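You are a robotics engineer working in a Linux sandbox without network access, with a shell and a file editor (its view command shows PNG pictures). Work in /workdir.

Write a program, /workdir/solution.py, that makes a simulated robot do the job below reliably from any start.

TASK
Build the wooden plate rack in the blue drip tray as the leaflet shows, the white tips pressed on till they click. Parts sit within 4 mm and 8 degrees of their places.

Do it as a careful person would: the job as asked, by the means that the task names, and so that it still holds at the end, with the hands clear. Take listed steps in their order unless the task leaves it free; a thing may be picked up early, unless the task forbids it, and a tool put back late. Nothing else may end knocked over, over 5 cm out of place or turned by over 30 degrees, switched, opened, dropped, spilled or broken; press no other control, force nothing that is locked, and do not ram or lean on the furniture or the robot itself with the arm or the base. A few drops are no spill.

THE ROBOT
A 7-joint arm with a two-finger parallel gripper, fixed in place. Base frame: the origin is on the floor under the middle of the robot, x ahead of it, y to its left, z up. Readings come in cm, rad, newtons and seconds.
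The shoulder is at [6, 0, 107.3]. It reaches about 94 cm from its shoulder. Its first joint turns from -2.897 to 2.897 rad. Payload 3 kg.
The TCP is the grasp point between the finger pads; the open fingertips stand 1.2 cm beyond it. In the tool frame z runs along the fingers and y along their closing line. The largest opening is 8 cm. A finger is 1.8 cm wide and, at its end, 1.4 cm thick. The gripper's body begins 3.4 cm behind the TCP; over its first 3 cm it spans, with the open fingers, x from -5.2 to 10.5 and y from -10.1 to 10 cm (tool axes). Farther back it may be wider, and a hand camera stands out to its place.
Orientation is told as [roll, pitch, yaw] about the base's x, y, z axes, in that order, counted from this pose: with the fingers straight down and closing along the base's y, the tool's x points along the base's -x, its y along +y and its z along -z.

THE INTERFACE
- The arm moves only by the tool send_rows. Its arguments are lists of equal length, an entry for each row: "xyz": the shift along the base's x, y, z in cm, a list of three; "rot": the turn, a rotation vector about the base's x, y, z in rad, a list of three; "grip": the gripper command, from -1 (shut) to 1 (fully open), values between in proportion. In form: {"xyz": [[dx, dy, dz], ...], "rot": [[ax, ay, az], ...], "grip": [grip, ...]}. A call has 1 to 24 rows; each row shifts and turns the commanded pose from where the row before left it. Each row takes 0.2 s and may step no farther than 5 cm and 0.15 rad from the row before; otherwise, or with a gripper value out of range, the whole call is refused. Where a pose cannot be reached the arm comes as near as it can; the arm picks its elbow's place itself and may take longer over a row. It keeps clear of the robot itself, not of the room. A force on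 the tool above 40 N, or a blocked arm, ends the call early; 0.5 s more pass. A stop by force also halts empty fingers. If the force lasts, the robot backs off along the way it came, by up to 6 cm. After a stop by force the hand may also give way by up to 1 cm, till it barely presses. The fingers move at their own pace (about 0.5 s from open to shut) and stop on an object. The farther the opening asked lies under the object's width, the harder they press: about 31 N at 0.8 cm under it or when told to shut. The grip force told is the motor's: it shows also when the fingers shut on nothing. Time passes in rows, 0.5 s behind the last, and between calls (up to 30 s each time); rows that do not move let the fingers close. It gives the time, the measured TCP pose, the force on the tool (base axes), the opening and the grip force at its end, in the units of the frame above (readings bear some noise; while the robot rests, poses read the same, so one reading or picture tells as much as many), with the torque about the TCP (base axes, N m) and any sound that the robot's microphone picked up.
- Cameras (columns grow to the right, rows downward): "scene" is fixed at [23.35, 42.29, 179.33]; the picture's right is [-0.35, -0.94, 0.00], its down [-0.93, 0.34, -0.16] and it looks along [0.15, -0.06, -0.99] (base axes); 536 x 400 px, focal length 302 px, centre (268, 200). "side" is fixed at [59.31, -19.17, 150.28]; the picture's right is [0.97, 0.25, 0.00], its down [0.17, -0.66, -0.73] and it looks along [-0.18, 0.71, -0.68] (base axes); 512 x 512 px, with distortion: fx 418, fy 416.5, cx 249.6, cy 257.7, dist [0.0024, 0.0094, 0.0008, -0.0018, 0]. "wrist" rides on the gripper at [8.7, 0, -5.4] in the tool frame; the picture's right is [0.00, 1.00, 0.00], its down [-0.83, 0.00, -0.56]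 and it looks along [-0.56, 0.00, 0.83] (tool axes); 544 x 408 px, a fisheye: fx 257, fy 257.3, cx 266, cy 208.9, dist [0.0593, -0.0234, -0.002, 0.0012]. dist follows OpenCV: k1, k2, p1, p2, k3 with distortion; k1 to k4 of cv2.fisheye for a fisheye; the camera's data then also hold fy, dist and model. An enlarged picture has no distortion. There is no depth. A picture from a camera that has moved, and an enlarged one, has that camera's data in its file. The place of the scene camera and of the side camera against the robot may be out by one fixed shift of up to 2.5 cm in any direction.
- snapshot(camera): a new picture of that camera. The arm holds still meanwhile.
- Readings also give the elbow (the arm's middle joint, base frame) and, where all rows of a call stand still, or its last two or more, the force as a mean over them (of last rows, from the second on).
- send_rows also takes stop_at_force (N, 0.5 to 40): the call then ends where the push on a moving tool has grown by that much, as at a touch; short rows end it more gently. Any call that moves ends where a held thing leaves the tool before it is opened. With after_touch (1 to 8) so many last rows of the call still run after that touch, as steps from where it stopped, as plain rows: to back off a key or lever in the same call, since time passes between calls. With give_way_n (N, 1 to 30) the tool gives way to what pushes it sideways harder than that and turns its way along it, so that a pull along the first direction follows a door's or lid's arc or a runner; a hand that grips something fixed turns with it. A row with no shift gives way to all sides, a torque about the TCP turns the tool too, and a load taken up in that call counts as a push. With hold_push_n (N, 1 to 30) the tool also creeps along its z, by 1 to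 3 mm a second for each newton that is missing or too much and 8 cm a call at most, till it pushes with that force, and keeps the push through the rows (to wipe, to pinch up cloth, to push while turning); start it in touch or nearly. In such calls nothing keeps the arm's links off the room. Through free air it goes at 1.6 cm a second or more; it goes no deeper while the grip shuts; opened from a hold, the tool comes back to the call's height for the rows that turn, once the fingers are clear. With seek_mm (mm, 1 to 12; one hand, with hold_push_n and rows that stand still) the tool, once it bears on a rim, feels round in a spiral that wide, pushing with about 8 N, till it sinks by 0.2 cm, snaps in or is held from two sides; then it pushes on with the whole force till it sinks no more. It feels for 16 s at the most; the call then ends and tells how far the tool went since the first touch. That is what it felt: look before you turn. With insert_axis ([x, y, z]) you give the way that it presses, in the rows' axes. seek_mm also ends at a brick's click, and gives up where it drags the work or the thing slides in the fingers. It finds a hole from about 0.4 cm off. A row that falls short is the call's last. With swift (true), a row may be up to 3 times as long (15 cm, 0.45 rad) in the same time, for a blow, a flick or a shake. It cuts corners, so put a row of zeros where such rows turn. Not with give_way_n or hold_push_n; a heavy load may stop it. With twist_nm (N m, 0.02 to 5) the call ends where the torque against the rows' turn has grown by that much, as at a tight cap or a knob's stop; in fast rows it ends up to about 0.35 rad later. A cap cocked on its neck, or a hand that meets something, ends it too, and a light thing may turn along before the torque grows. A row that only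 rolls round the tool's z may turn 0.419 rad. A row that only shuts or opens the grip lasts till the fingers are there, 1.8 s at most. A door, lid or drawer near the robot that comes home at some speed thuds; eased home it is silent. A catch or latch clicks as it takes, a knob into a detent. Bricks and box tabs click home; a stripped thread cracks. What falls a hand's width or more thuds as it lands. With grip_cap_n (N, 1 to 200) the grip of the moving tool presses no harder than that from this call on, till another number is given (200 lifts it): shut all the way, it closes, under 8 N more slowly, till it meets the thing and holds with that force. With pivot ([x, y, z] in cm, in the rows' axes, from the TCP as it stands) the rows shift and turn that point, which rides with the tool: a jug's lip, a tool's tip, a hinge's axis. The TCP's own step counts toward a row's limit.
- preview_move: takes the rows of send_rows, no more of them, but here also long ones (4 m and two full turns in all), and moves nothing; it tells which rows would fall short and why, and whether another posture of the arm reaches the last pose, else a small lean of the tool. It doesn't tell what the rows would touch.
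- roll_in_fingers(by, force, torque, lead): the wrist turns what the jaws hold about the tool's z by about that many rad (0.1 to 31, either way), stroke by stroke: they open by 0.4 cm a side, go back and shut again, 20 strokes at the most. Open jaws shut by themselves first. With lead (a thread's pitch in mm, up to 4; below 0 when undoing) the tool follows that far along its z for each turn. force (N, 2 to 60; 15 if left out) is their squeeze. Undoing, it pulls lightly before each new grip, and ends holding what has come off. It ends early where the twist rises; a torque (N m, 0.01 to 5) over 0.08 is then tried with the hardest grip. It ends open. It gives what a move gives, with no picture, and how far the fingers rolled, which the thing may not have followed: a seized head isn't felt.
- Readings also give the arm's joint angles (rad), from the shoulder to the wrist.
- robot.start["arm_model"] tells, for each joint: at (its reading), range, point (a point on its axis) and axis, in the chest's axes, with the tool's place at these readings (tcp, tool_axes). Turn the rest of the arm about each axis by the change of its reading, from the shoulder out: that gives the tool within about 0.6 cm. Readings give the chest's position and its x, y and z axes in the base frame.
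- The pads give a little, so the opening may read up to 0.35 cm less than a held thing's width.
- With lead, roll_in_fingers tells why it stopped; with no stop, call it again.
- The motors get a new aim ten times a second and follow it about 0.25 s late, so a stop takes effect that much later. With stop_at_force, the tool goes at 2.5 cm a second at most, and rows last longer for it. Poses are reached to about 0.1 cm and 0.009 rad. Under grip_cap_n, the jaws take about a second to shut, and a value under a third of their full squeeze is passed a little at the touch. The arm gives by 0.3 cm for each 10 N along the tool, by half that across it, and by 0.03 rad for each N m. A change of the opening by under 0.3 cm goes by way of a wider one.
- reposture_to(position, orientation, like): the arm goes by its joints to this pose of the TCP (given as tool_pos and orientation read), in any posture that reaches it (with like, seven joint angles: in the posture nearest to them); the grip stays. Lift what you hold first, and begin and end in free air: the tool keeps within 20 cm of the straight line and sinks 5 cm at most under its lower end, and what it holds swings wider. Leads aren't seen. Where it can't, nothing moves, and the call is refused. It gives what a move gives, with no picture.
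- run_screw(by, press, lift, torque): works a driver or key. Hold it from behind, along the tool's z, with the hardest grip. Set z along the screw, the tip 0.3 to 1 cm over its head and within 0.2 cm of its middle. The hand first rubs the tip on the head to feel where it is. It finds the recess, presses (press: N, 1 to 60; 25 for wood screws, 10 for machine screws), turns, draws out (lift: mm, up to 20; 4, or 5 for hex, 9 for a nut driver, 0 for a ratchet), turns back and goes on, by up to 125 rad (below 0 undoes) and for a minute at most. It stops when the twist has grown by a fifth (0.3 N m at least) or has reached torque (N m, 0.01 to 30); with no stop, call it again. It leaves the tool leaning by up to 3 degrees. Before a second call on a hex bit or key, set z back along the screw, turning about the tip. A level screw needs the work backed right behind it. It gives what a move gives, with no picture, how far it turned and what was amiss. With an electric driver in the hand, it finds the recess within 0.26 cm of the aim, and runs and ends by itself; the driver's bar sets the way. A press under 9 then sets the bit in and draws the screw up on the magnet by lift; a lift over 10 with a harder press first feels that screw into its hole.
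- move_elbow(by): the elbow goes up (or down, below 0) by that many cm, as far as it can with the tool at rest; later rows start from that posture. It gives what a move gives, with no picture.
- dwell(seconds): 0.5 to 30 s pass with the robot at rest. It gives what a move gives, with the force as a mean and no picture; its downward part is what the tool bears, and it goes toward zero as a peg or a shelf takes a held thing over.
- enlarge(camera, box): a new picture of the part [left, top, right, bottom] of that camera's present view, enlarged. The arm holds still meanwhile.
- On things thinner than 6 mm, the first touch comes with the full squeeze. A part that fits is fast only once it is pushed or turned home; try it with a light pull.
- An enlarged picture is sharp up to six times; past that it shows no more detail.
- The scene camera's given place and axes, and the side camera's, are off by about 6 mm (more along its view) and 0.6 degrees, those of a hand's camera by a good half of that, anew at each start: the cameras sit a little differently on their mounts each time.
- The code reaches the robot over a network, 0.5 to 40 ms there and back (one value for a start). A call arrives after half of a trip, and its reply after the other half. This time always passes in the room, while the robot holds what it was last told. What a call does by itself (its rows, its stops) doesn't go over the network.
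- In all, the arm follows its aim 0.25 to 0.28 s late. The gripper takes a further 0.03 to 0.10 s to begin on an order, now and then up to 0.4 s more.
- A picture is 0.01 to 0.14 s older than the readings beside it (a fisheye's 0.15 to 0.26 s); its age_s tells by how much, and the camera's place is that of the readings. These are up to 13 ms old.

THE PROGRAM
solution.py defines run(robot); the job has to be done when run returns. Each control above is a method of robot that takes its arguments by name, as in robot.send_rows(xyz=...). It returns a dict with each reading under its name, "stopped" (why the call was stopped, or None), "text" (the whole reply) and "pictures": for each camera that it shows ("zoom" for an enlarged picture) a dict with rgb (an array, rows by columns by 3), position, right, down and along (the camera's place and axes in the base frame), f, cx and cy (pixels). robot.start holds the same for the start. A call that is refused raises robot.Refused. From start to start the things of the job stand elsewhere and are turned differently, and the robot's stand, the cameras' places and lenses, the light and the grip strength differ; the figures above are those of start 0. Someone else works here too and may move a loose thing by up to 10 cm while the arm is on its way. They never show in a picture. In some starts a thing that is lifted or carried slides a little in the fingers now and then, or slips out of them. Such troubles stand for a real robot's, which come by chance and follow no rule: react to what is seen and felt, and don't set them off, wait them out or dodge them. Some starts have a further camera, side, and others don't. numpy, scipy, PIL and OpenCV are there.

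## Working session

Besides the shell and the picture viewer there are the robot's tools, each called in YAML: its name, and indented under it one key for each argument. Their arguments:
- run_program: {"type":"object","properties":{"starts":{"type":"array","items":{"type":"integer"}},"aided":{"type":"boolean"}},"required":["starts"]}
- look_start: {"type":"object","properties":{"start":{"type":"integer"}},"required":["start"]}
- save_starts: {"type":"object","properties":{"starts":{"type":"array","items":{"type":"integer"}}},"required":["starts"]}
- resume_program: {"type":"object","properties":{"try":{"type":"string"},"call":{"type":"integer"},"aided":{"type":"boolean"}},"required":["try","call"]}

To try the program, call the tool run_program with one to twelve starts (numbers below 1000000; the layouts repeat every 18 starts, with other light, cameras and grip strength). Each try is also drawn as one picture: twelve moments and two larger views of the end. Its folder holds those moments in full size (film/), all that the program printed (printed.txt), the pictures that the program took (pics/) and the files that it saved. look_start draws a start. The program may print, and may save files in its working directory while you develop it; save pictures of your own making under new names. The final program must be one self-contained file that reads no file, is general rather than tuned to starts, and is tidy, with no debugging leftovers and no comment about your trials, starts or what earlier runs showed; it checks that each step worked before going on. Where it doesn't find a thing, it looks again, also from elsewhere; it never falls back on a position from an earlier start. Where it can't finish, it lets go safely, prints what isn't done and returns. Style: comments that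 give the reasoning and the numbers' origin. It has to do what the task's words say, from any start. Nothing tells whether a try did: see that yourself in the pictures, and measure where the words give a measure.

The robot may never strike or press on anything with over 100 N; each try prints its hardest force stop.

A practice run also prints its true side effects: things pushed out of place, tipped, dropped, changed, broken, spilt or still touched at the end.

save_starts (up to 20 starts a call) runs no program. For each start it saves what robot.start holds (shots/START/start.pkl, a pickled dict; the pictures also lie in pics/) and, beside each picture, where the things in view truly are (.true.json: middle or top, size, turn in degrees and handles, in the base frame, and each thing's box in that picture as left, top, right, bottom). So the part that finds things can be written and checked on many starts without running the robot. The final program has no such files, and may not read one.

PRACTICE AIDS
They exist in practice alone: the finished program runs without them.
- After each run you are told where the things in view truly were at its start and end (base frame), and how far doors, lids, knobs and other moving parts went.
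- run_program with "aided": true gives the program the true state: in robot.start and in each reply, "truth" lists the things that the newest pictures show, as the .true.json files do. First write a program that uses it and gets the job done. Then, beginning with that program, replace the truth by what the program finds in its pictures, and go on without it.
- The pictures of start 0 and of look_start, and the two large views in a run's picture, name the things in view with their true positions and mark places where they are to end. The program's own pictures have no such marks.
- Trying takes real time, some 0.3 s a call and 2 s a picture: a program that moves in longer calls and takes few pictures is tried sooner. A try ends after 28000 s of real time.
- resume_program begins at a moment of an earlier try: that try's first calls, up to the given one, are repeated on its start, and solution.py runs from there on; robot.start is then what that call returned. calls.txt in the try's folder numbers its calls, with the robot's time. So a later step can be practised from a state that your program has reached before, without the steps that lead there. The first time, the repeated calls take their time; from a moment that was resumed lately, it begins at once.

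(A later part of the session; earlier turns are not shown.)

```bash
cd /workdir; ls; wc -l src/*.py dbg.py drop.py; cat src/a_head.py src/b_shapes.py src/c_arm.py
```

```text
ba0.py
base.py
d1.py
dbg.py
drop.py
e1.py
e2.py
e3.py
ed.py
g1.py
g2.py
g3.py
g4.py
g5.py
lab.py
m0.npy
mont.py
old
ov.py
p1.py
p2.py
p3.py
pics
runs
shots
solution.py
src
st.py
start0
t1.py
t10.py
t11.py
t12.py
t2.py
t3.py
t4.py
t5.py
t6.py
t7.py
t8.py
t9.py
  104 src/a_head.py
  238 src/b_shapes.py
  116 src/c_arm.py
  146 src/d_view.py
  185 src/e_fit.py
  152 src/f_find.py
  122 src/g_plan.py
  249 src/h_eyes.py
  303 src/i_hands.py
  252 src/j_job.py
   48 dbg.py
   26 drop.py
 1941 total
"""Builds the wooden plate rack in its drip tray, in the leaflet's order.

  1 tray   2 feet between the tray's ribs, pins away from the ring   3 rails onto the pins
  4 five dowels into the back rail   5 five into the front rail   6 dark pegs into the feet
  7 white tips onto the pegs   8 cutlery cup into the ring

The fits leave about 1 mm, but the hand camera may sit 4 mm off on its mount. So the program
first calibrates that camera on the parts, and then measures each part, its seat in the fingers
and its place by fitting edge models to enlarged pictures. Lengths are in cm, angles in rad.
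"""
import functools
import itertools

import cv2
import numpy as np
from scipy.ndimage import gaussian_filter1d
from scipy.spatial.transform import Rotation

UP = np.array([0.0, 0.0, 1.0])


class Trouble(Exception):
    """A step did not work; the caller looks again and retries, or gives up."""


class Cramped(Trouble):
    """The hand has no room, or no reach, for a step."""


class Slipped(Exception):
    """The held part has left the fingers."""


# ---------------------------------------------------------------------------------------------
# Poses

def rot(vector):
    return Rotation.from_rotvec(vector).as_matrix()


def rotvec(matrix):
    return Rotation.from_matrix(matrix).as_rotvec()


def wrap(angle):
    return (angle + np.pi) % (2 * np.pi) - np.pi


def unit(v):
    return v / np.maximum(np.linalg.norm(v, axis=-1, keepdims=True), 1e-9)


class Pose:
    """A place p and the axes R (as columns) of a frame."""

    def __init__(self, p=(0, 0, 0), R=None):
        self.p = np.array(p, float)
        self.R = np.eye(3) if R is None else np.array(R, float)

    def __call__(self, points):
        return np.asarray(points, float) @ self.R.T + self.p

    def __mul__(self, other):
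        R = self.R @ other.R
        return Pose(self(other.p), 1.5 * R - 0.5 * R @ R.T @ R)  # keeps rounding from growing

    def local(self, points):
        return (np.asarray(points, float) - self.p) @ self.R

    def inv(self):
        return Pose(-self.p @ self.R, self.R.T)

    def shifted(self, by):
        return Pose(self.p + by, self.R)

    def raised(self, by):
        return self.shifted(UP * by)

    def nudged(self, step):
        """Shifted by step[:3] and turned about its origin by step[3:], both in its own axes."""
        return self * Pose(step[:3], rot(step[3:]))

    @property
    def yaw(self):
        return np.arctan2(self.R[1, 0], self.R[0, 0])


def flat(x, y, z, yaw=0.0):
    return Pose((x, y, z), rot(UP * yaw))


FINGERS_DOWN = np.diag([-1.0, 1.0, -1.0])  # the tool's axes at orientation [0, 0, 0]


def hand_pose(p, yaw, tilt=0.0, roll=0.0):
    """The tool at p. It tilts about its closing line; a tilt over 0 lifts the camera's side."""
    return Pose(p, Rotation.from_euler("xyz", [roll, tilt, yaw]).as_matrix() @ FINGERS_DOWN)


def hand_angles(pose):
    """The yaw, tilt and roll of hand_pose."""
    return Rotation.from_matrix(pose.R @ FINGERS_DOWN).as_euler("xyz")[::-1]


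# ---------------------------------------------------------------------------------------------
# The parts' shapes, measured in calibrated close-ups. Each frame has its origin under the
# middle of the upright part; the tray's y points away from its ring.

TRAY_FLOOR = 0.4
RING_Y, RING_R, RING_TOP = -5.8, 3.3, 1.2
FOOT_X, FOOT_H, PIN_H = 12.5, 2.4, 1.6
FOOT_HOLE_Y, FRONT_PIN_Y, BACK_PIN_Y = -6.5, 0.5, 7.5
RAIL_H = 2.0
DOWEL_XS = (-9.0, -4.5, 0.0, 4.5, 9.0)
DOWEL_H, PEG_H, SPIGOT_H, TIP_H, CUP_H = 8.5, 11.8, 0.9, 1.87, 9.0
RAIL_HOLE, FOOT_HOLE = 1.72, 1.9  # the holes' depths
STAND_H, STAND_FLOOR = 2.7, 0.6
STAND_HOLES = [(x, y) for y in (-5.0, 0.0, 5.0) for x in (-2.5, 2.5)]
LEAFLET_LEAN = np.radians(32)


def box(x0, x1, y0, y1, z0, z1):
    """A solid: its middle, its half sizes, and whether it is round about z."""
    low, high = np.array([x0, y0, z0], float), np.array([x1, y1, z1], float)
    return (low + high) / 2, np.abs(high - low) / 2, False


def rod(x, y, r, z0, z1):
    return box(x - r, x + r, y - r, y + r, z0, z1)[:2] + (True,)


SOLIDS = {
    "tray": [box(-15.3, 15.3, -10.3, 10.3, 0, TRAY_FLOOR)]
    + [box(s * 15.0, s * 15.3, -10.3, 10.3, 0, 1.6) for s in (-1, 1)]
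    + [box(-15.3, 15.3, s * 10.0, s * 10.3, 0, 1.6) for s in (-1, 1)]
    + [box(s * x, s * (x + 0.35), -8, 8, 0, 0.8) for s in (-1, 1) for x in (11.05, 13.6)],
    "ring": [rod(0, 0, RING_R, TRAY_FLOOR, RING_TOP)],
    "foot": [box(-1, 1, -9.85, 9.85, 0, FOOT_H)]
    + [rod(0, y, 0.4, FOOT_H, FOOT_H + PIN_H) for y in (FRONT_PIN_Y, BACK_PIN_Y)],
    "rail": [box(-14.3, 14.3, -1.1, 1.1, 0, RAIL_H)],
    "dowel": [rod(0, 0, 0.49, 0, DOWEL_H)],
    "peg": [rod(0, 0, 0.49, 0, PEG_H - SPIGOT_H), rod(0, 0, 0.34, PEG_H - SPIGOT_H, PEG_H)],
    "tip": [rod(0, 0, 0.8, 0, 1.45)],  # and a cone on that
    "cup": [rod(0, 0, 2.8, 0, CUP_H)],
    "stand": [box(-4.2, 4.2, -6.8, 6.8, 0, STAND_H)],
    "leaflet": [box(-21.3, 21.3, 0, 0.3, 0, 30.5)],
}

# Circles that show besides the solids' outlines: (x, y, z, radius). A bore begins 0.13 under
# the top face, where its countersink ends.
CIRCLES = {
    "rail": [(x, 0, RAIL_H - 0.13, 0.515) for x in DOWEL_XS]
    + [(x, 0, RAIL_H - 0.13, 0.445) for x in (-FOOT_X, FOOT_X)],
    "foot": [(0, FOOT_HOLE_Y, FOOT_H - 0.13, 0.52)],
    "stand": [(x, y, STAND_H, 0.655) for x, y in STAND_HOLES],
    "cup": [(0, 0, CUP_H, 2.8), (0, 0, CUP_H, 2.49)],
    "ring": [(0, 0, RING_TOP, RING_R), (0, 0, RING_TOP, 2.97)],
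    "tip": [(0, 0, TIP_H, 0.49)],
    "dowel": [(0, 0, DOWEL_H, 0.37)],
    "peg": [(0, 0, PEG_H, 0.24)],
}


def hand_solids(opening):
    """The gripper in the tool frame, from the data sheet and from side views of it."""
    w = opening / 2
    fingers = [b for s in (-1, 1) for b in (
        box(-0.9, 0.9, s * w, s * (w + 1.4), -0.7, 1.2),
        box(-1.0, 1.0, s * (w + 0.4), s * (w + 2.1), -1.6, -0.7),
        box(-1.1, 1.1, s * (w + 0.4), s * (w + 2.7), -3.4, -1.6))]
    body = [box(-2.2, 2.2, -10.2, 10.2, -6, -3.4), box(-3.2, 3.2, -10.4, 10.4, -11, -6),
            box(-5.3, -2.2, -4.5, 4.5, -8.5, -4.3),   # the box on its back
            box(7.9, 11.5, -1.5, 1.5, -8.5, -4.7),    # the camera
            box(3.2, 8.5, -0.7, 0.7, -10, -6.5),      # and its bracket
            box(-5, 5, -5, 5, -27, -11)]              # the wrist
    return fingers, body


def line_edge(a, b, gap=0.5):
    """Points along an edge, with its direction at each."""
    a, b = np.array(a, float), np.array(b, float)
    n = max(int(np.linalg.norm(b - a) / gap), 8)
    share = (np.arange(n) + 1.0) / (n + 1)
    return a + share[:, None] * (b - a), np.tile(unit(b - a), (n, 1))


def arc_edge(x, y, z, r, middle=0.0, span=np.pi):
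    n = int(np.clip(8 * span * np.sqrt(r / 0.5), 12, 48))
    a = middle + span * (2 * (np.arange(n) + 0.5) / n - 1)
    return (np.stack([x + r * np.cos(a), y + r * np.sin(a), z + 0 * a], 1),
            np.stack([-np.sin(a), np.cos(a), 0 * a], 1))


def box_edges(middle, half, eye):
    """The edges of the faces that are turned to the eye."""
    edges = []
    for i in range(3):
        j, k = (i + 1) % 3, (i + 2) % 3
        for sj, sk in itertools.product((-1, 1), repeat=2):
            if sj * (eye - middle)[j] > half[j] or sk * (eye - middle)[k] > half[k]:
                at, along = middle.copy(), np.eye(3)[i] * half[i]
                at[j] += sj * half[j]
                at[k] += sk * half[k]
                edges.append(line_edge(at - along, at + along))
    return edges


def rod_edges(middle, half, eye, chamfer):
    """A rod's outline: two flanks and an arc at each end. chamfer is (bottom, top)."""
    (x, y, z), r = middle, half[0]
    ends = (z - half[2] + chamfer[0], z + half[2] - chamfer[1])
    toward = np.arctan2(eye[1] - y, eye[0] - x)
    spread = np.arccos(min(r / max(np.hypot(eye[0] - x, eye[1] - y), 1e-6), 1.0))
    edges = [line_edge(*[(x + r * np.cos(a), y + r * np.sin(a), e) for e in ends], gap=0.25)
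             for a in (toward - spread, toward + spread) if spread > 0]
    for end, sign, cut in zip(ends, (-1, 1), chamfer):
        faces_eye = sign * (eye[2] - end) > 0
        side = (toward + np.pi, np.pi - spread) if faces_eye else (toward, spread)
        # Seen flatter than 45 degrees, the chamfer's inner rim makes the outline.
        grazing = abs(eye[2] - end) < np.hypot(eye[0] - x, eye[1] - y)
        if grazing:
            edges.append(arc_edge(x, y, end + sign * cut, r - cut, side[0], side[1] * 0.6))
        elif side[1] > 0:
            edges.append(arc_edge(x, y, end, r, side[0], side[1] * 0.9))
    return edges


def tray_edges(eye):
    """The tray's outline: the rounded rim of a far wall, the rounded foot of a near one."""
    edges = []
    for turn, reach, run in ((0, 15.31, 9.3), (1, 10.3, 14.3), (2, 15.31, 9.3), (3, 10.3, 14.3)):
        R = rot(UP * turn * np.pi / 2)
        out, z = (reach, 1.47) if eye @ R[:, 0] < reach else (reach - 0.17, 0.18)
        edges.append(line_edge(R @ (out, -run, z), R @ (out, run, z)))
    return edges


ROUND, BARS = ("dowel", "peg", "tip", "cup", "ring"), ("foot", "rail")
CHAMFERS = {"dowel": (0.19, 0.15), "peg": (0.19, 0.1), "foot": (0.0, 0.12), "tip": (0.08, 0.0), "cup": (0.2, 0.0)}


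@functools.lru_cache(None)
def surface(kind):
    """Points on the kind's solids, near enough together that no finger passes between them."""
    gap, points = 0.7 if kind == "leaflet" else 0.4, []
    for middle, half, is_round in SOLIDS[kind]:
        grid = np.stack(np.meshgrid(*[np.linspace(-1, 1, int(2 * h / gap) + 2) for h in half]), -1).reshape(-1, 3)
        grid = grid[np.abs(grid).max(1) == 1]
        if is_round:
            grid[:, :2] = unit(grid[:, :2]) * np.abs(grid[:, :2]).max(1, keepdims=True)
        points.append(middle + half * grid[grid[:, 2] > -1])
    return np.vstack(points)


def distance_to(points, solid):
    """How far the nearest of the points is from a box; below 0 inside it."""
    if not len(points):
        return np.inf
    x, y, z = (np.abs(points - solid[0]) - solid[1]).T
    outside = np.sqrt(np.maximum(x, 0) ** 2 + np.maximum(y, 0) ** 2 + np.maximum(z, 0) ** 2)
    return (outside + np.minimum(np.maximum(np.maximum(x, y), z), 0)).min()


def corners_of(solids):
    signs = np.array(list(itertools.product((-1, 1), repeat=3)))
    return np.vstack([middle + signs * half for middle, half, _ in solids])


class Thing:
    """A part or an obstacle, with the pose at which it was last seen."""

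    def __init__(self, kind, pose, home=None):
        self.kind, self.pose, self.solids = kind, pose, SOLIDS[kind]
        corners = corners_of(self.solids)
        self.middle = (corners.min(0) + corners.max(0)) / 2
        self.size = np.linalg.norm(corners - self.middle, axis=1).max()
        self.home, self.riders = None, []  # what it stands in or on, and what stands in or on it
        self.settle_on(home)

    def settle_on(self, home):
        if self.home:
            self.home.riders.remove(self)
        self.home = home
        if home:
            home.riders.append(self)

    def family(self):
        return [self] + [t for rider in self.riders for t in rider.family()]

    def move_to(self, pose):
        change = pose * self.pose.inv()
        for thing in self.family():
            thing.pose = change * thing.pose

    def points(self):
        return self.pose(surface(self.kind))

    def edges(self, eye):
        """Points and directions, in the thing's frame, of the edges that show from eye."""
        if self.kind == "tray":
            edges = tray_edges(eye)
        elif self.kind == "leaflet":
            edges = [line_edge((-21.3, 0, 0), (21.3, 0, 0))] + [line_edge((x, 0, 0), (x, 0, 15)) for x in (-21.3, 21.3)]
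        else:
            edges = [arc_edge(*c) for c in CIRCLES.get(self.kind, []) if eye[2] > c[2]]
            bottom, top = CHAMFERS.get(self.kind, (0, 0))
            for k, (middle, half, is_round) in enumerate(self.solids):
                # Pins and spigots rise from the first solid without a chamfer.
                edges += (rod_edges(middle, half, eye, (bottom * (k == 0), top)) if is_round
                          else box_edges(middle, half, eye))
        return np.vstack([e[0] for e in edges]), np.vstack([e[1] for e in edges])

    def corners(self):
        return self.pose(corners_of(self.solids))

    def gone_from(self, pose):
        """How far its corners are from where they were at that pose."""
        return np.linalg.norm(self.corners() - pose(corners_of(self.solids)), axis=1).max()

    def may_hide(self, eye, points):
        """A quick test with a ball round the thing."""
        way = unit(points - eye)
        to_middle = self.pose(self.middle) - eye
        return (np.linalg.norm(np.cross(way, to_middle), axis=1) < self.size + 0.1).any()


def blocked(eye, points, solid, margin):
    """Which of the sight lines from eye to points pass through a solid grown by margin."""
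    middle, half, is_round = solid
    start, way, half = eye - middle, (points - eye).T, half + margin
    way = np.where(np.abs(way) < 1e-9, 1e-9, way)
    enter, leave = 0.0, 1.0
    if is_round:
        a, b = way[0] ** 2 + way[1] ** 2, start[:2] @ way[:2]
        root = np.sqrt(np.maximum(b * b - a * (start[:2] @ start[:2] - half[0] ** 2), 0))
        enter, leave = np.maximum((-b - root) / a, 0), np.minimum((-b + root) / a, 1)
    for i in (2,) if is_round else (0, 1, 2):
        t0, t1 = (-half[i] - start[i]) / way[i], (half[i] - start[i]) / way[i]
        enter, leave = np.maximum(enter, np.minimum(t0, t1)), np.minimum(leave, np.maximum(t0, t1))
    return enter < leave


# ---------------------------------------------------------------------------------------------
# The arm

class Arm:
    """Absolute moves on top of the robot's relative rows."""

    def __init__(self, robot):
        self.robot = robot
        self.held = self.seat = None  # the part in the fingers, and its pose in the tool frame
        self.sounds = ""
        self.read(robot.start)
        self.opening = self.width
        model = robot.start["arm_model"]
        points = np.array(model["point"], float)
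        self.shoulder = points[0] + robot.start["chest position"]
        self.span = np.linalg.norm(points[3] - points[1]) + np.linalg.norm(points[5] - points[3])
        wrist = (points[5] - model["tcp"]) @ np.array(model["tool_axes"]).T
        self.wrist_back, self.wrist_aside = -wrist[2], np.hypot(wrist[0], wrist[1])
        low, high = model["range"][6]  # the last joint reads (bearing from the shoulder - yaw)
        self.yaw_range = (-high, -low)

    def read(self, reply):
        self.reply = reply
        roll, tilt, yaw = reply["orientation"]
        self.pose = hand_pose(reply["tool_pos"], yaw, tilt, roll)
        self.width = reply["width"]
        self.sounds += str(reply.get("heard", ""))
        self.hold(self.held, self.seat)
        return reply

    def hold(self, part, seat=None):
        self.held, self.seat = part, seat
        if part:
            part.move_to(self.pose * seat)

    def bearing(self, p):
        return np.arctan2(p[1] - self.shoulder[1], p[0] - self.shoulder[0])

    def radius(self, p):
        return np.hypot(*(p - self.shoulder)[:2])

    def outward(self, p):
        return unit((p - self.shoulder) * (1, 1, 0))

    def twist(self, pose):
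        """The hand's yaw against its bearing, counted within the last joint's range."""
        middle = np.mean(self.yaw_range)
        return middle + wrap(hand_angles(pose)[0] - self.bearing(pose.p) - middle)

    def slack(self, pose):
        """How far the arm is from full stretch at this pose; below 0 it is out of reach."""
        q = pose.p - self.wrist_back * pose.R[:, 2] - self.shoulder
        along = q @ pose.R[:, 2]
        across = np.sqrt(max(q @ q - along ** 2, 0))
        return self.span - np.hypot(along, across - self.wrist_aside)

    def can_twist(self, pose, margin):
        return self.yaw_range[0] + margin <= self.twist(pose) <= self.yaw_range[1] - margin

    def send(self, rows, **options):
        """Runs rows of (shift, turn), 24 to a call. True unless the robot stopped early."""
        grip = float(np.clip(self.opening / 4 - 1, -1, 1))
        for first in range(0, len(rows), 24):
            part = rows[first:first + 24]
            self.read(self.robot.send_rows(xyz=[[float(v) for v in r[0]] for r in part],
                                           rot=[[float(v) for v in r[1]] for r in part],
                                           grip=[grip] * len(part), **options))
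            if self.held and self.width < 0.4:  # the thinnest thing held, a pin, reads 0.7
                raise Slipped(self.held)
            if self.reply["stopped"]:
                return False
        return True

    def route(self, a, b, step=3.5):
        """Poses from a to b on a straight line; the yaw goes the way that the last joint allows."""
        angles = [hand_angles(a), hand_angles(b)]
        bearing = self.bearing(a.p)
        angles[0][0] = bearing + self.twist(a)
        angles[1][0] = bearing + wrap(self.bearing(b.p) - bearing) + self.twist(b)
        turn = angles[1] - angles[0]
        n = int(max(np.ceil(np.linalg.norm(b.p - a.p) / step), np.ceil(np.abs(turn).sum() / 0.145), 1))
        return [hand_pose(a.p + (b.p - a.p) * k / n, *(angles[0] + turn * k / n)) for k in range(1, n + 1)]

    def detour(self, start, end, is_clear):
        """Stops from start to end: straight, or nearer the shoulder if reach or is_clear demand it."""
        for inset in (0, 6, 12, 20):
            inner = [p.shifted(-inset * self.outward(p.p)) for p in (start, end) if inset]
            stops = [start, *inner, end]
            way = [p for a, b in zip(stops, stops[1:]) for p in self.route(a, b)]
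            if all(self.slack(p) > 0.3 and is_clear(p) for p in way[:-1]):
                break
        return stops

    def move(self, *goals, step=3.5, rest=0, **options):
        """Goes through the goals, then rests for so many rows."""
        poses = [self.pose]
        for goal in goals:
            poses += self.route(poses[-1], goal, step)
        rows = [(b.p - a.p, rotvec(b.R @ a.R.T)) for a, b in zip(poses, poses[1:])]
        return self.send(rows + [(np.zeros(3), np.zeros(3))] * rest, **options)

    def trim(self, goal, within=0.04):
        """Takes out what the joints' friction leaves of a move (about 0.1 cm and 0.01 rad)."""
        for _ in range(2):
            miss, turn = goal.p - self.pose.p, rotvec(goal.R @ self.pose.R.T)
            if np.linalg.norm(miss[:2]) <= within and abs(miss[2]) <= 0.15 and np.linalg.norm(turn) <= 0.008:
                break
            if not self.move(goal, rest=1):
                return False
        return True

    def grip(self, opening):
        self.opening = opening
        return self.send([(np.zeros(3), np.zeros(3))] * 2)
```

```bash
cd /workdir; cat src/d_view.py src/e_fit.py
```

```text
# ---------------------------------------------------------------------------------------------
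# Pictures

def colours(rgb):
    """Brightness, redness and yellowness as log ratios: light and colour cast only shift them."""
    r, g, b = np.moveaxis(np.log(np.asarray(rgb, np.float32) + 8), -1, 0)
    return np.stack([(r + g + b) / 3, r - g, g - b], -1)


def camera_pose(picture):
    axes = np.stack([picture["right"], picture["down"], picture["along"]], 1)
    return Pose(picture["position"], Rotation.from_matrix(axes).as_matrix())


class Mount:
    """The hand camera in the tool frame: as the robot tells it, and as calibrated."""

    SPREAD = (0.4, 0.4, 0.5, 0.008, 0.008, 0.008)  # how far off it may sit, by the data sheet

    def __init__(self, tool, picture):
        self.told = self.true = tool.inv() * camera_pose(picture)
        self.doubt = 0.45  # how far off the hand may show in a picture

    def error(self):
        off = self.told.inv() * self.true
        return np.concatenate([off.p, rotvec(off.R)])


class View:
    """A picture with its camera. That of the hand camera follows the mount's calibration."""

    def __init__(self, picture, mount=None, tcp=None, opening=0.0):
        self.picture, self.mount, self.opening = picture, mount, opening
        self.colours = cv2.GaussianBlur(colours(picture["rgb"]), (0, 0), 0.8)
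        self.fixed = camera_pose(picture)
        if mount:
            # The camera's axes are told ten times more finely than the tool's orientation.
            self.tool = Pose(tcp, self.fixed.R @ mount.told.R.T)

    @property
    def camera(self):
        return self.tool * self.mount.true if self.mount else self.fixed

    def project(self, points, camera=None):
        return to_pixels(self.picture, (camera or self.camera).local(points))

    def shows(self, points):
        """Which points lie in the picture and not behind the hand."""
        height, width = self.colours.shape[:2]
        local = self.camera.local(points)
        u, v = to_pixels(self.picture, local).T
        seen = (u > 3) & (u < width - 4) & (v > 3) & (v < height - 4)
        seen &= local[:, 2] > 0.5 * np.linalg.norm(local, axis=1)  # the fisheye ends at 60 degrees
        if self.mount:
            fingers, body = hand_solids(self.opening)
            points, eye = self.tool.local(points), self.mount.true.p
            # Only sight lines that lean toward the fingers by over 40 degrees can meet the hand.
            low = np.flatnonzero(seen & (eye[0] - points[:, 0] > 0.84 * (points[:, 2] - eye[2])))
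            for solid in fingers + body[:1]:
                seen[low] &= ~blocked(eye, points[low], solid, self.mount.doubt)
        return seen

    def sample(self, pixels):
        pixels = pixels.astype(np.float32)
        return cv2.remap(self.colours, pixels[..., 0], pixels[..., 1], cv2.INTER_CUBIC,
                         borderMode=cv2.BORDER_REPLICATE)


def to_pixels(picture, local):
    x, y, z = np.moveaxis(local, -1, 0)
    if picture.get("model") == "fisheye":
        r = np.hypot(x, y) + 1e-9
        a = np.arctan2(r, z)
        scale = a * (1 + sum(k * a ** (2 * i + 2) for i, k in enumerate(picture["dist"]))) / r
    else:
        scale = 1 / np.maximum(z, 1e-3)
    return np.stack([picture["cx"] - 0.5 + picture["f"] * x * scale,
                     picture["cy"] - 0.5 + picture.get("fy", picture["f"]) * y * scale], -1)


class Chart:
    """A level grid on which pictures are laid out as if seen from straight above."""

    def __init__(self, frame, half_x, half_y, cell):
        self.frame, self.cell = frame, cell
        self.xs, self.ys = np.arange(-half_x, half_x, cell), np.arange(-half_y, half_y, cell)

    def points(self, height):
        x, y = np.meshgrid(self.xs, self.ys)
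        return self.frame(np.stack([x, y, 0 * x + height], -1))

    def cells(self, points):
        return (self.frame.local(points)[..., :2] - (self.xs[0], self.ys[0])) / self.cell

    def shade(self, things, eye, height):
        """Where the things show when the view from eye is laid out at this height."""
        mask = np.zeros((len(self.ys), len(self.xs)), np.uint8)
        for corners in [c for thing in things for c in thing.corners().reshape(-1, 8, 3)]:
            stretch = (eye[2] - self.frame.p[2] - height) / np.maximum(eye[2] - corners[:, 2:], 1.0)
            outline = np.rint(self.cells(eye + (corners - eye) * stretch)).astype(np.int32)
            cv2.fillConvexPoly(mask, cv2.convexHull(outline), 1)
        return cv2.dilate(mask, np.ones((3, 3), np.uint8)) > 0

    def lay(self, views, height, known=()):
        """The colours at this height over the frame, and where a view shows them past known things."""
        points = self.points(height)
        total, weights = 0.0, 1e-12
        for view in views:
            rays = view.camera.p - points
            # Near and steep views count far more: they are sharper, and less is hidden in them.
            weight = (rays[..., 2] / (rays ** 2).sum(-1)) ** 4 * 1e6
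            weight = weight * view.shows(points.reshape(-1, 3)).reshape(weight.shape)
            weight = weight * ~self.shade(known, view.camera.p, height)
            total = total + view.sample(view.project(points)) * weight[..., None]
            weights = weights + weight
        return (total / weights[..., None]).astype(np.float32), weights > 1e-9

    def pose_at(self, column, row, yaw=0.0):
        return self.frame * flat(self.xs[0] + column * self.cell, self.ys[0] + row * self.cell, 0, yaw)


def rough_tray(view, frame, half):
    """The tray as the blue patch that is most like its rectangle: (likeness, pose) or None.

    The patch is laid out at the frame's height; its size there then tells the true height.
    """
    chart = Chart(frame, half, half, 0.4)
    image, seen = chart.lay([view], 1.0)
    blue = ((image[..., 1] + image[..., 2] < -0.38) & seen).astype(np.uint8)
    blue = cv2.morphologyEx(blue, cv2.MORPH_OPEN, np.ones((2, 2), np.uint8))
    best = None
    for outline in cv2.findContours(blue, cv2.RETR_EXTERNAL, cv2.CHAIN_APPROX_SIMPLE)[0]:
        (column, row), sides, angle = cv2.minAreaRect(outline)
        long, short = max(sides) * chart.cell, min(sides) * chart.cell
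        if short < 9:
            continue
        scale = np.sqrt(30.6 * 20.6 / (long * short))
        filled = cv2.contourArea(outline) / (sides[0] * sides[1])
        likeness = filled - abs(np.log(long / short / (30.6 / 20.6))) - abs(np.log(scale))
        if best is None or likeness > best[0]:
            pose = chart.pose_at(column - 0.5, row - 0.5, np.radians(angle + 90 * (sides[0] < sides[1])))
            eye = view.camera.p
            best = likeness, pose, Pose(eye + (pose.p + UP - eye) * scale - UP, pose.R)
    return best


# ---------------------------------------------------------------------------------------------
# Fitting edge models to pictures

def visible_edges(thing, view, others):
    """The thing's edge points (in its frame) that nothing hides in this view, and their directions."""
    eye = view.camera.p
    points, along = thing.edges(thing.pose.local(eye))
    world = thing.pose(points)
    seen = view.shows(world)
    for other in others:
        if other is not thing and seen.any() and other.may_hide(eye, world[seen]):
            margin = -0.08 if other is thing.home or other.kind == "tray" else 0.06
            for solid in other.solids:
                seen &= ~blocked(other.pose.local(eye), other.pose.local(world), solid, margin)
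    if len(thing.solids) > 1 and thing.kind != "tray":
        for solid in thing.solids:
            seen &= ~blocked(thing.pose.local(eye), points, solid, -0.15)
    return points[seen], along[seen]


class Profiles:
    """How strong an edge the picture has at each distance across each point of a model's edges."""

    STEP = 0.5  # px

    def __init__(self, thing, view, others, reach):
        self.thing, self.view = thing, view
        self.points, along = visible_edges(thing, view, others)
        if len(self.points) < 6:
            self.points = self.points[:0]
            return
        self.start = view.project(thing.pose(self.points))
        along = unit(view.project(thing.pose(self.points + 0.01 * along)) - self.start)
        self.across = along[:, ::-1] * (-1, 1)
        self.scale = np.linalg.norm(self.slopes(), axis=1)  # px to a cm
        # An enlarged picture is the blurrier the more it is enlarged.
        self.blur = float(np.clip(view.picture["f"] / 900, 1, 2))
        n = int(min(reach * self.scale.max(), 90) / self.STEP + 8 * self.blur)
        self.offsets = np.arange(-n, n + 1) * self.STEP
        lines = self.start[:, None] + self.offsets[:, None] * self.across[:, None]
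        values = np.mean([view.sample(lines + k * self.blur * along[:, None]) for k in (-1.5, 0, 1.5)], 0)
        change = gaussian_filter1d(values, self.blur, axis=1, order=1) * self.blur / self.STEP
        # The tray's own shading is as strong as its outline, so only its colour counts.
        strength = (np.abs(change[..., 1] + change[..., 2]) * 0.5 if thing.kind == "tray"
                    else np.linalg.norm(change * (1, 2, 1.5), axis=2))
        self.raw = strength
        # A change of 1.5 % a pixel is about what grain and the wood's figure give.
        self.strength = strength ** 2 / (strength ** 2 + 0.02 ** 2)
        self.peaks = (strength >= np.roll(strength, 1, 1)) & (strength > np.roll(strength, -1, 1))
        self.peaks[:, [0, -1]] = False

    def slopes(self):
        """How each point moves across its edge in the picture as it moves in the world."""
        world, camera = self.thing.pose(self.points), self.view.camera
        here = self.view.project(world, camera)
        return np.stack([((self.view.project(world + 0.01 * axis, camera) - here) * self.across).sum(1) / 0.01
                         for axis in np.eye(3)], 1)

    def jacobian(self, frame, slopes):
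        arms = self.thing.pose(self.points) - frame.p
        return np.hstack([slopes @ frame.R, np.cross(arms, slopes) @ frame.R])

    def misses(self, width):
        """For each point: the way in px to its likeliest edge within about width cm, and its weight."""
        now = ((self.view.project(self.thing.pose(self.points)) - self.start) * self.across).sum(1)
        window = np.maximum(width * self.scale, 1.2 * self.blur)
        merit = self.peaks * self.strength * np.exp(-0.5 * ((self.offsets - now[:, None]) / window[:, None]) ** 2)
        best = np.clip(merit.argmax(1), 1, len(self.offsets) - 2)
        rows = np.arange(len(best))
        a, b, c = (self.raw[rows, best + k] for k in (-1, 0, 1))
        found = self.offsets[best] + self.STEP * np.clip(0.5 * (a - c) / np.minimum(a - 2 * b + c, -1e-9), -1, 1)
        miss = found - now
        return miss, merit[rows, best] / (1 + (2 * miss / window) ** 2)


class Freedom:
    """Things that may shift and turn together, by about `spread` along and about a frame's axes."""

    def __init__(self, things, frame, spread):
        self.things, self.frame, self.spread = things, frame, np.array(spread, float)
        self.moved = {t for thing in things for t in thing.family()}
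        self.gone = np.zeros(6)

    def step(self, by):
        moved = self.frame.nudged(by)
        for thing in self.moved:
            thing.pose = moved * (self.frame.inv() * thing.pose)
        self.frame, self.gone = moved, self.gone + by


def search(freedom, views, others):
    """Tries a grid of steps in the three freest directions, so that the fit starts on the right edges."""
    size = max(np.linalg.norm(t.corners() - freedom.frame.p, axis=1).max() for t in freedom.things)
    travel = 2 * freedom.spread * (1, 1, 1, size, size, size)
    axes = np.argsort(-travel)[:3]
    counts = np.clip(np.ceil(travel[axes] / 0.08), 0, 9).astype(int)
    steps = np.zeros((np.prod(2 * counts + 1), 6))
    steps[:, axes] = np.array(list(itertools.product(*[np.arange(-n, n + 1) / max(n, 1) for n in counts])))
    likely = -0.01 * (steps ** 2).sum(1)
    steps *= 2 * freedom.spread
    pitch = (travel[axes] / np.maximum(counts, 1)).max()
    total, count = 0.0, 0
    for thing, view in itertools.product(freedom.things, views):
        edges = Profiles(thing, view, others, 1.5 * travel.max())
        if len(edges.points):
            soft = max(0.4 * pitch * np.median(edges.scale), 0.7) / edges.STEP
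            ridge = gaussian_filter1d(edges.strength * edges.peaks, soft, axis=1) * 2.5 * soft
            ridge = np.minimum(ridge, 1)
            moves = edges.jacobian(freedom.frame, edges.slopes()).astype(np.float32) @ steps.T.astype(np.float32)
            index = np.clip(np.rint(moves / edges.STEP).astype(np.int32) + ridge.shape[1] // 2, 0, ridge.shape[1] - 1)
            total, count = total + np.take_along_axis(ridge, index, 1).sum(0), count + len(ridge)
    if count:
        freedom.step(steps[np.argmax(total / count + likely)])


def fit(freedoms, views, others, mount=None, widths=(0.15, 0.08, 0.04, 0.03)):
    """Least squares on the edges, in ever narrower windows; with a mount, that is fitted too.

    Returns for each thing the share of its visible edge points that lie on an edge, and their number.
    """
    things = list(dict.fromkeys(t for f in freedoms for t in f.things))
    spread = np.concatenate([f.spread for f in freedoms] + [Mount.SPREAD] * bool(mount))
    free = spread > 0
    edges = [Profiles(t, v, others, 3 * widths[0]) for t in things for v in views]
    edges = [e for e in edges if len(e.points)]
    for width in np.repeat(widths, 2) if edges else ():
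        rows, misses = [], []
        for e in edges:
            slopes = e.slopes()
            miss, weight = e.misses(width)
            # Neighbouring points err alike, so each counts as good to only 1 px and 0.3 mm.
            weight = np.sqrt(weight) / np.hypot(e.blur, 0.03 * e.scale)
            blocks = [e.jacobian(f.frame, slopes) * (e.thing in f.moved) for f in freedoms]
            if mount:
                blocks.append(-e.jacobian(e.view.camera, slopes))
            rows.append(np.hstack(blocks)[:, free] * weight[:, None])
            misses.append(miss * weight)
        gone = np.concatenate([f.gone for f in freedoms] + ([mount.error()] if mount else []))
        step = np.zeros(len(spread))
        step[free] = np.linalg.lstsq(np.vstack(rows + [np.diag(1 / spread[free])]),
                                     np.concatenate(misses + [-gone[free] / spread[free]]), rcond=None)[0]
        for k, freedom in enumerate(freedoms):
            freedom.step(step[6 * k:6 * k + 6])
        if mount:
            mount.true = mount.true.nudged(step[-6:])
    weights = {t: np.concatenate([e.misses(0.08)[1] for e in edges if e.thing is t] + [[]]) for t in things}
    return {t: (w.mean() if len(w) else 0.0, len(w)) for t, w in weights.items()}


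def scan_along(thing, views, others):
    """Slides a bar along itself to where it matches best.

    Its long edges match at any such shift, and its holes at each pitch, so a fit can't do this.
    """
    start = thing.pose
    axis = start.R[:, thing.solids[0][1].argmax()]

    def score(shift):
        thing.pose = start.shifted(shift * axis)
        edges = [Profiles(thing, view, others, 0.4) for view in views]
        # Only what a shift moves across counts: holes, pins and ends.
        return sum((e.misses(0.2)[1] - 0.4) @ (np.abs(unit(e.slopes()) @ axis) > 0.3) for e in edges if len(e.points))

    shifts = np.arange(-10.5, 10.6, 0.125)
    # A hole has some 25 edge points; a shift has to explain a good part of one more.
    scores = np.array([score(shift) - 8 * (abs(shift) > 0.3) for shift in shifts])
    best, thing.pose = shifts[scores.argmax()], start
    if abs(best) > 0.3:
        thing.move_to(start.shifted(best * axis))


def on_bench(thing, shift, turn, helpers=()):
    """The freedom of a thing that stands on something level."""
    turn *= thing.kind not in ROUND
    return Freedom([thing, *helpers], flat(*thing.pose.p, thing.pose.yaw), (shift, shift, 0, 0, 0, turn))


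def locate(freedom, views, others):
    """Search, then fit. Returns the share of edge points that match, and their number."""
    search(freedom, views, others)
    scores = np.array(list(fit([freedom], views, others).values()))
    count = scores[:, 1].sum()
    return scores[:, 0] @ scores[:, 1] / max(count, 1), count
```

```bash
cd /workdir; cat src/f_find.py src/g_plan.py
```

```text
# ---------------------------------------------------------------------------------------------
# Finding things

def ramp(values, low, high):
    return np.clip((values - low) / (high - low), 0, 1)


# How well a colour, taken against the bench's, suits a part. Beech is about 0.09 redder than
# the bench, and white is 0.25 less red and yellow together.
def wooden(c):
    return ramp(c[..., 1], 0.015, 0.065) * ramp(c[..., 2], 0.36, 0.28)  # but no yellow cloth


def whitish(c):
    tint = c[..., 1] + c[..., 2]
    return ramp(tint, -0.04, -0.15) * ramp(tint, -0.6, -0.42) * ramp(c[..., 0], -0.35, -0.15)


def blue(c):
    return ramp(c[..., 1] + c[..., 2], -0.3, -0.5)


def bright(c):
    return np.clip(c[..., 0], -0.7, 0.15) / 0.7 * (np.abs(c[..., 1] + c[..., 2]) < 0.15)


def bare(c):
    return (np.abs(c[..., 1]) < 0.045) & (np.abs(c[..., 2]) < 0.1) & (c[..., 1] + c[..., 2] > -0.13)


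def slab_pattern(half_x, half_y):
    """A rectangle that has the colour, between four strips that lack it."""
    def regions(x, y):
        x, y = np.abs(x) - half_x, np.abs(y) - half_y
        return [((x < -0.1) & (y < -0.1), 1.0),
                ((np.abs(x - 0.9) < 0.5) & (y < 0), -0.5), ((np.abs(y - 0.9) < 0.5) & (x < 0), -0.5)]
    return regions


def round_pattern(*bands):
    return lambda x, y: [((np.hypot(x, y) >= low) & (np.hypot(x, y) < high), w) for low, high, w in bands]


def leaflet_pattern(x, y):
    """The white margin along the leaflet's lower edge, with none before it or beside it."""
    along = np.abs(x) < 21.3
    return [(along & (y > 0.2) & (y < 1.4), 1.0), (along & (y < -0.3) & (y > -1.5), -0.7),
            (~along & (np.abs(x) < 24) & (y > 0) & (y < 1.4), -0.3)]


# Kind: the height of what is looked for, its colour, its pattern, its reach, and the turns to try.
HALF_TURN = np.radians(np.arange(0, 180, 2.0))
PATTERNS = {
    "tray": (1.0, blue, slab_pattern(15.3, 10.3), 20.0, HALF_TURN),
    "stand": (STAND_H, wooden, slab_pattern(4.2, 6.8), 9.5, HALF_TURN[::2]),
    "rail": (RAIL_H, wooden, slab_pattern(14.3, 1.1), 16.0, HALF_TURN),
    "foot": (FOOT_H, wooden, slab_pattern(1.0, 9.85), 11.5, HALF_TURN),
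    "tip": (1.1, whitish, round_pattern((0, 0.7, 1.0), (1.4, 2.2, -1.3)), 2.4, [0.0]),
    "cup": (CUP_H, bright, round_pattern((0, 2.2, -1.0), (2.45, 2.85, 1.0)), 3.0, [0.0]),
    "leaflet": (0.0, whitish, leaflet_pattern, 24.5, np.radians(np.arange(-30, 31, 1.5))),
}


def candidates(kind, chart, views, bench, known, count):
    """The poses on the chart that best match the kind's pattern, each with its likeness (up to 1)."""
    height, colour, regions, reach, turns = PATTERNS[kind]
    image, seen = chart.lay(views, height, [t for t in known if t.kind not in ("tray", "ring")])
    values = (colour(image - bench.colour) * seen).astype(np.float32)
    n = int(reach / chart.cell)
    x, y = np.meshgrid(*[np.arange(-n, n + 1) * chart.cell] * 2)
    scores = []
    for turn in turns:
        c, s = np.cos(turn), np.sin(turn)
        kernel = sum(mask * weight / mask.sum() for mask, weight in regions(c * x + s * y, c * y - s * x))
        scores.append(cv2.filter2D(values, -1, kernel.astype(np.float32), borderType=cv2.BORDER_CONSTANT))
    best, which = np.max(scores, 0), np.argmax(scores, 0)
    if bench.plain is not None and kind == "tip":  # cloths and the leaflet have white patches too
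        best *= ramp(bench.read(bench.plain, chart.points(0)), 0.1, 0.7)
    found = []
    for _ in range(count):
        row, column = np.unravel_index(best.argmax(), best.shape)
        found.append((best[row, column], chart.pose_at(column, row, turns[which[row, column]])))
        cv2.circle(best, (int(column), int(row)), int(1.8 / chart.cell), -1.0, -1)
    return found


def find(kind, bench, views, others):
    """The best thing of this kind on the bench that is none of the others, and its merit."""
    best = None, 0.0
    for likeness, pose in candidates(kind, bench.chart, views, bench, others, 6):
        if likeness <= best[1]:
            break
        # Only its hole and its pins tell which way round a foot lies.
        for turn in (0.0, np.pi) if kind == "foot" else (0.0,):
            lean = Pose(R=rot((-LEAFLET_LEAN * (kind == "leaflet"), 0, 0)))
            thing = Thing(kind, pose * flat(0, 0, 0, turn) * lean)
            share, count = locate(on_bench(thing, 0.25, 0.012), views, others)
            if count >= 10 and likeness * share > best[1]:
                best = thing, likeness * share
    return best


class Bench:
    """The bench's colour, and a map of where its top is free of anything but the job's parts."""

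    def __init__(self, tray, views):
        self.top = tray.pose.p[2]
        self.chart = Chart(tray.pose * flat(0, -2, 0), 58, 33, 0.25)
        image, seen = Chart(self.chart.frame, 28, 16, 0.5).lay(views, 0.0, [tray])
        self.colour = np.median(image[seen], 0)
        self.room = self.plain = None

    def map(self, views, things):
        """Notes for each cell how far it is to the bench's edge, the leaflet or a cloth."""
        parts = [t for t in things if t.kind != "leaflet"]
        image, seen = self.chart.lay(views, 0.0, parts)
        hidden = np.any([self.chart.shade(parts, view.camera.p, 0.0) for view in views], 0)
        free = np.where(seen, bare(image - self.colour), hidden).astype(np.uint8)
        self.plain = cv2.blur(free.astype(np.float32), (21, 21))
        # Specks as small as a tip are no clutter, and neither is the hem round a known part.
        free = cv2.morphologyEx(free, cv2.MORPH_OPEN, cv2.getStructuringElement(cv2.MORPH_ELLIPSE, (7, 7)))
        free = cv2.morphologyEx(free, cv2.MORPH_CLOSE, cv2.getStructuringElement(cv2.MORPH_ELLIPSE, (15, 15)))
        labels = cv2.connectedComponents(free)[1]
        free = labels == labels[len(labels) // 2, labels.shape[1] // 2]
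        self.room = cv2.distanceTransform(np.pad(free, 1).astype(np.uint8), cv2.DIST_L2, 3)[1:-1, 1:-1] * self.chart.cell

    def covered(self, things):
        """The cells under these things."""
        return self.chart.shade(things, self.chart.frame.p + 1e4 * UP, 0.0)

    def gaps(self, cells):
        """How far each cell is from the nearest of these."""
        return cv2.distanceTransform((~cells).astype(np.uint8), cv2.DIST_L2, 3) * self.chart.cell

    def read(self, grid, points):
        column, row = np.moveaxis(np.rint(self.chart.cells(points)).astype(int), -1, 0)
        return grid[np.clip(row, 0, len(grid) - 1), np.clip(column, 0, grid.shape[1] - 1)]


def brightness_along(thing, views, others, heights):
    """The median brightness on a rod's axis at these heights, wherever it shows."""
    found = []
    for view in views:
        points = thing.pose(np.outer(heights, UP))
        seen = view.shows(points)
        for other in others:
            if other is not thing and other.kind in ("dowel", "peg", "cup"):
                seen &= ~blocked(other.pose.local(view.camera.p), other.pose.local(points), other.solids[0], 0.1)
        found += list(view.sample(view.project(points)[None])[0, seen])
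    return np.median(found, 0) if found else np.full(3, np.nan)


# ---------------------------------------------------------------------------------------------
# Choosing grips

WIDTHS = {"foot": 2.0, "rail": 2.2, "dowel": 1.0, "peg": 1.0, "tip": 1.6, "cup": 5.6, "ring": 2 * RING_R}
# Leaning the hand outward lengthens the reach by about 2 cm for each 0.1 rad.
TILTS = (0.0, 0.12, -0.12, 0.25, -0.25, 0.38, -0.38, 0.5, -0.5, 0.62, -0.62, 0.75)


class Grip:
    """The tool's pose in a part's frame, the width that it closes on, and how much it is disliked."""

    def __init__(self, point, yaw, tilt, width, cost=0.0, floor=None):
        self.pose = hand_pose(point, yaw, tilt)
        if floor is not None:  # the fingertips' lowest corner stays at this height
            self.pose.p[2] = floor + 1.2 * np.cos(tilt) + 0.9 * abs(np.sin(tilt))
        self.width, self.cost = width, cost + 4 * abs(tilt) + 0.5 * (tilt != 0)


def off_centre(by):
    """The cost of holding a bar off its centre of mass, where it may swing in the fingers."""
    return 12.0 + abs(by) if by else 0.0


@functools.lru_cache(None)
def grips(kind):
    """All ways to hold a kind of part, the best first."""
    found, width = [], WIDTHS[kind]
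    for tilt in TILTS:
        if kind == "foot":
            # The fingertips must stay over the tray's wall, which stands 1.2 over its floor.
            found += [Grip((0, y, 0), yaw, tilt, width, off_centre(y), floor=1.42)
                      for y in (0, -2, 2, -4, 4, -6) for yaw in (np.pi / 2, -np.pi / 2)]
            # The middle pin is over the foot's centre of mass and can be held from any side.
            # The back pin is the last resort for a foot that is otherwise out of reach.
            # Closed along the foot, the pads keep that pin from tipping by their shape.
            found += [Grip((0, y, 0), yaw, tilt, 0.8, cost, floor=FOOT_H + 0.15)
                      for yaw in np.radians(np.arange(0, 360, 15))
                      for y, cost in ((FRONT_PIN_Y, 2.0), (BACK_PIN_Y, 26 + 8 * abs(np.sin(yaw))))]
        elif kind == "rail":
            found += [Grip((x, 0, 0), 0, tilt, width, off_centre(x), floor=0.35) for x in (0, 2, -2, 4, -4, 6, -6)]
        elif kind == "tip":
            found.append(Grip((0, 0, 0), 0, tilt, width, floor=0.2))
        elif kind == "ring":
            found.append(Grip((0, 0, 0), 0, tilt, width, 10 * abs(tilt), floor=TRAY_FLOOR + 0.18))
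        else:
            height = {"dowel": DOWEL_H - 1.4, "peg": PEG_H - SPIGOT_H - 1.0, "cup": CUP_H - 1.1}[kind]
            found.append(Grip((0, 0, height), 0, tilt, width))
    return sorted(found, key=lambda grip: grip.cost)


def alike(kind, pose):
    """The poses in which a part is just the same as in this one."""
    turns = 24 if kind in ROUND else 2 if kind == "rail" else 1
    return [pose * flat(0, 0, 0, 2 * np.pi * k / turns) for k in range(turns)]


class Site:
    """What is in the hand's way round one place."""

    def __init__(self, arm, bench, things, part, pose, reserve):
        self.arm, self.bench, self.part, self.reserve = arm, bench, part, reserve
        # The ring takes the tray along, and all that stands in it.
        along, change = part.home.family() if part.kind == "ring" else [], pose * part.pose.inv()
        points = np.vstack([change(t.points()) if t in along else t.points() for t in things if t is not part])
        apart = np.linalg.norm((points - pose.p)[:, :2], axis=1)
        self.points = points[apart < 14 + part.size + 0.6 * (points[:, 2] - bench.top)]

    def judge(self, hand, width, part_pose):
        """The cost of this pose of the hand (inf if it won't do), and the opening to use there.

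        All things stand on the bench, so a hand that is clear here is also clear straight above.
        """
        high = Pose((*hand.p[:2], self.bench.top + 26), hand.R)
        slack = min(self.arm.slack(hand), self.arm.slack(high) + 0.5)
        if slack < 0.4 + 2 * self.reserve or not self.arm.can_twist(hand, 0.1 + self.reserve / 2):
            return np.inf, None
        local = hand.local(self.points)
        own = hand.local(part_pose(surface(self.part.kind)))
        body = hand_solids(width)[1]
        free = min(min(distance_to(local, s), distance_to(own, s) + 0.2) for s in body)
        free = min(free, hand(corners_of(body))[:, 2].min() - self.bench.top - 1.5)
        if free < 0.15 + self.reserve:
            return np.inf, None
        cost = 1.5 * max(1.6 - free, 0) + 0.6 * max(3.0 - slack, 0) + 0.15 * abs(self.arm.twist(hand))
        local = local[(np.abs(local[:, 0]) < 2.0) & (np.abs(local[:, 1]) < 8)]
        best = np.inf, None
        for play in (0.9, 0.6, 0.4, 0.25):
            opening = min(width + 2 * play, 8.0)
            # The fingers sweep all the way from this opening to the part.
            fingers = hand_solids(opening)[0] + hand_solids(width)[0]
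            gap = min(play, min(distance_to(local, s) for s in fingers))
            if gap >= self.reserve - 0.15:
                best = min(best, (cost + 3 * max(0.6 - gap, 0) + 0.3 * (0.9 - play), opening))
        return best

    def best(self, grip, pose):
        """The cheapest (cost, hand, opening) for this grip on the part at this pose."""
        found = np.inf, None, None
        for same in alike(self.part.kind, pose):
            cost, opening = self.judge(same * grip.pose, grip.width, same)
            if cost < found[0]:
                found = cost, same * grip.pose, opening
        return found


def choose_grip(kind, stops, limit=np.inf):
    """The cheapest grip that serves at all stops, each a (site, pose of the part).

    Returns its cost, the grip, and the hand and the opening at the first stop.
    """
    best = limit, None, None, None
    for grip in grips(kind):
        cost, first = grip.cost, None
        for site, pose in stops:
            if cost < best[0]:
                extra, *hand_and_opening = site.best(grip, pose)
                cost, first = cost + extra, first or hand_and_opening
        if cost < best[0]:
            best = cost, grip, *first
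    return best
```

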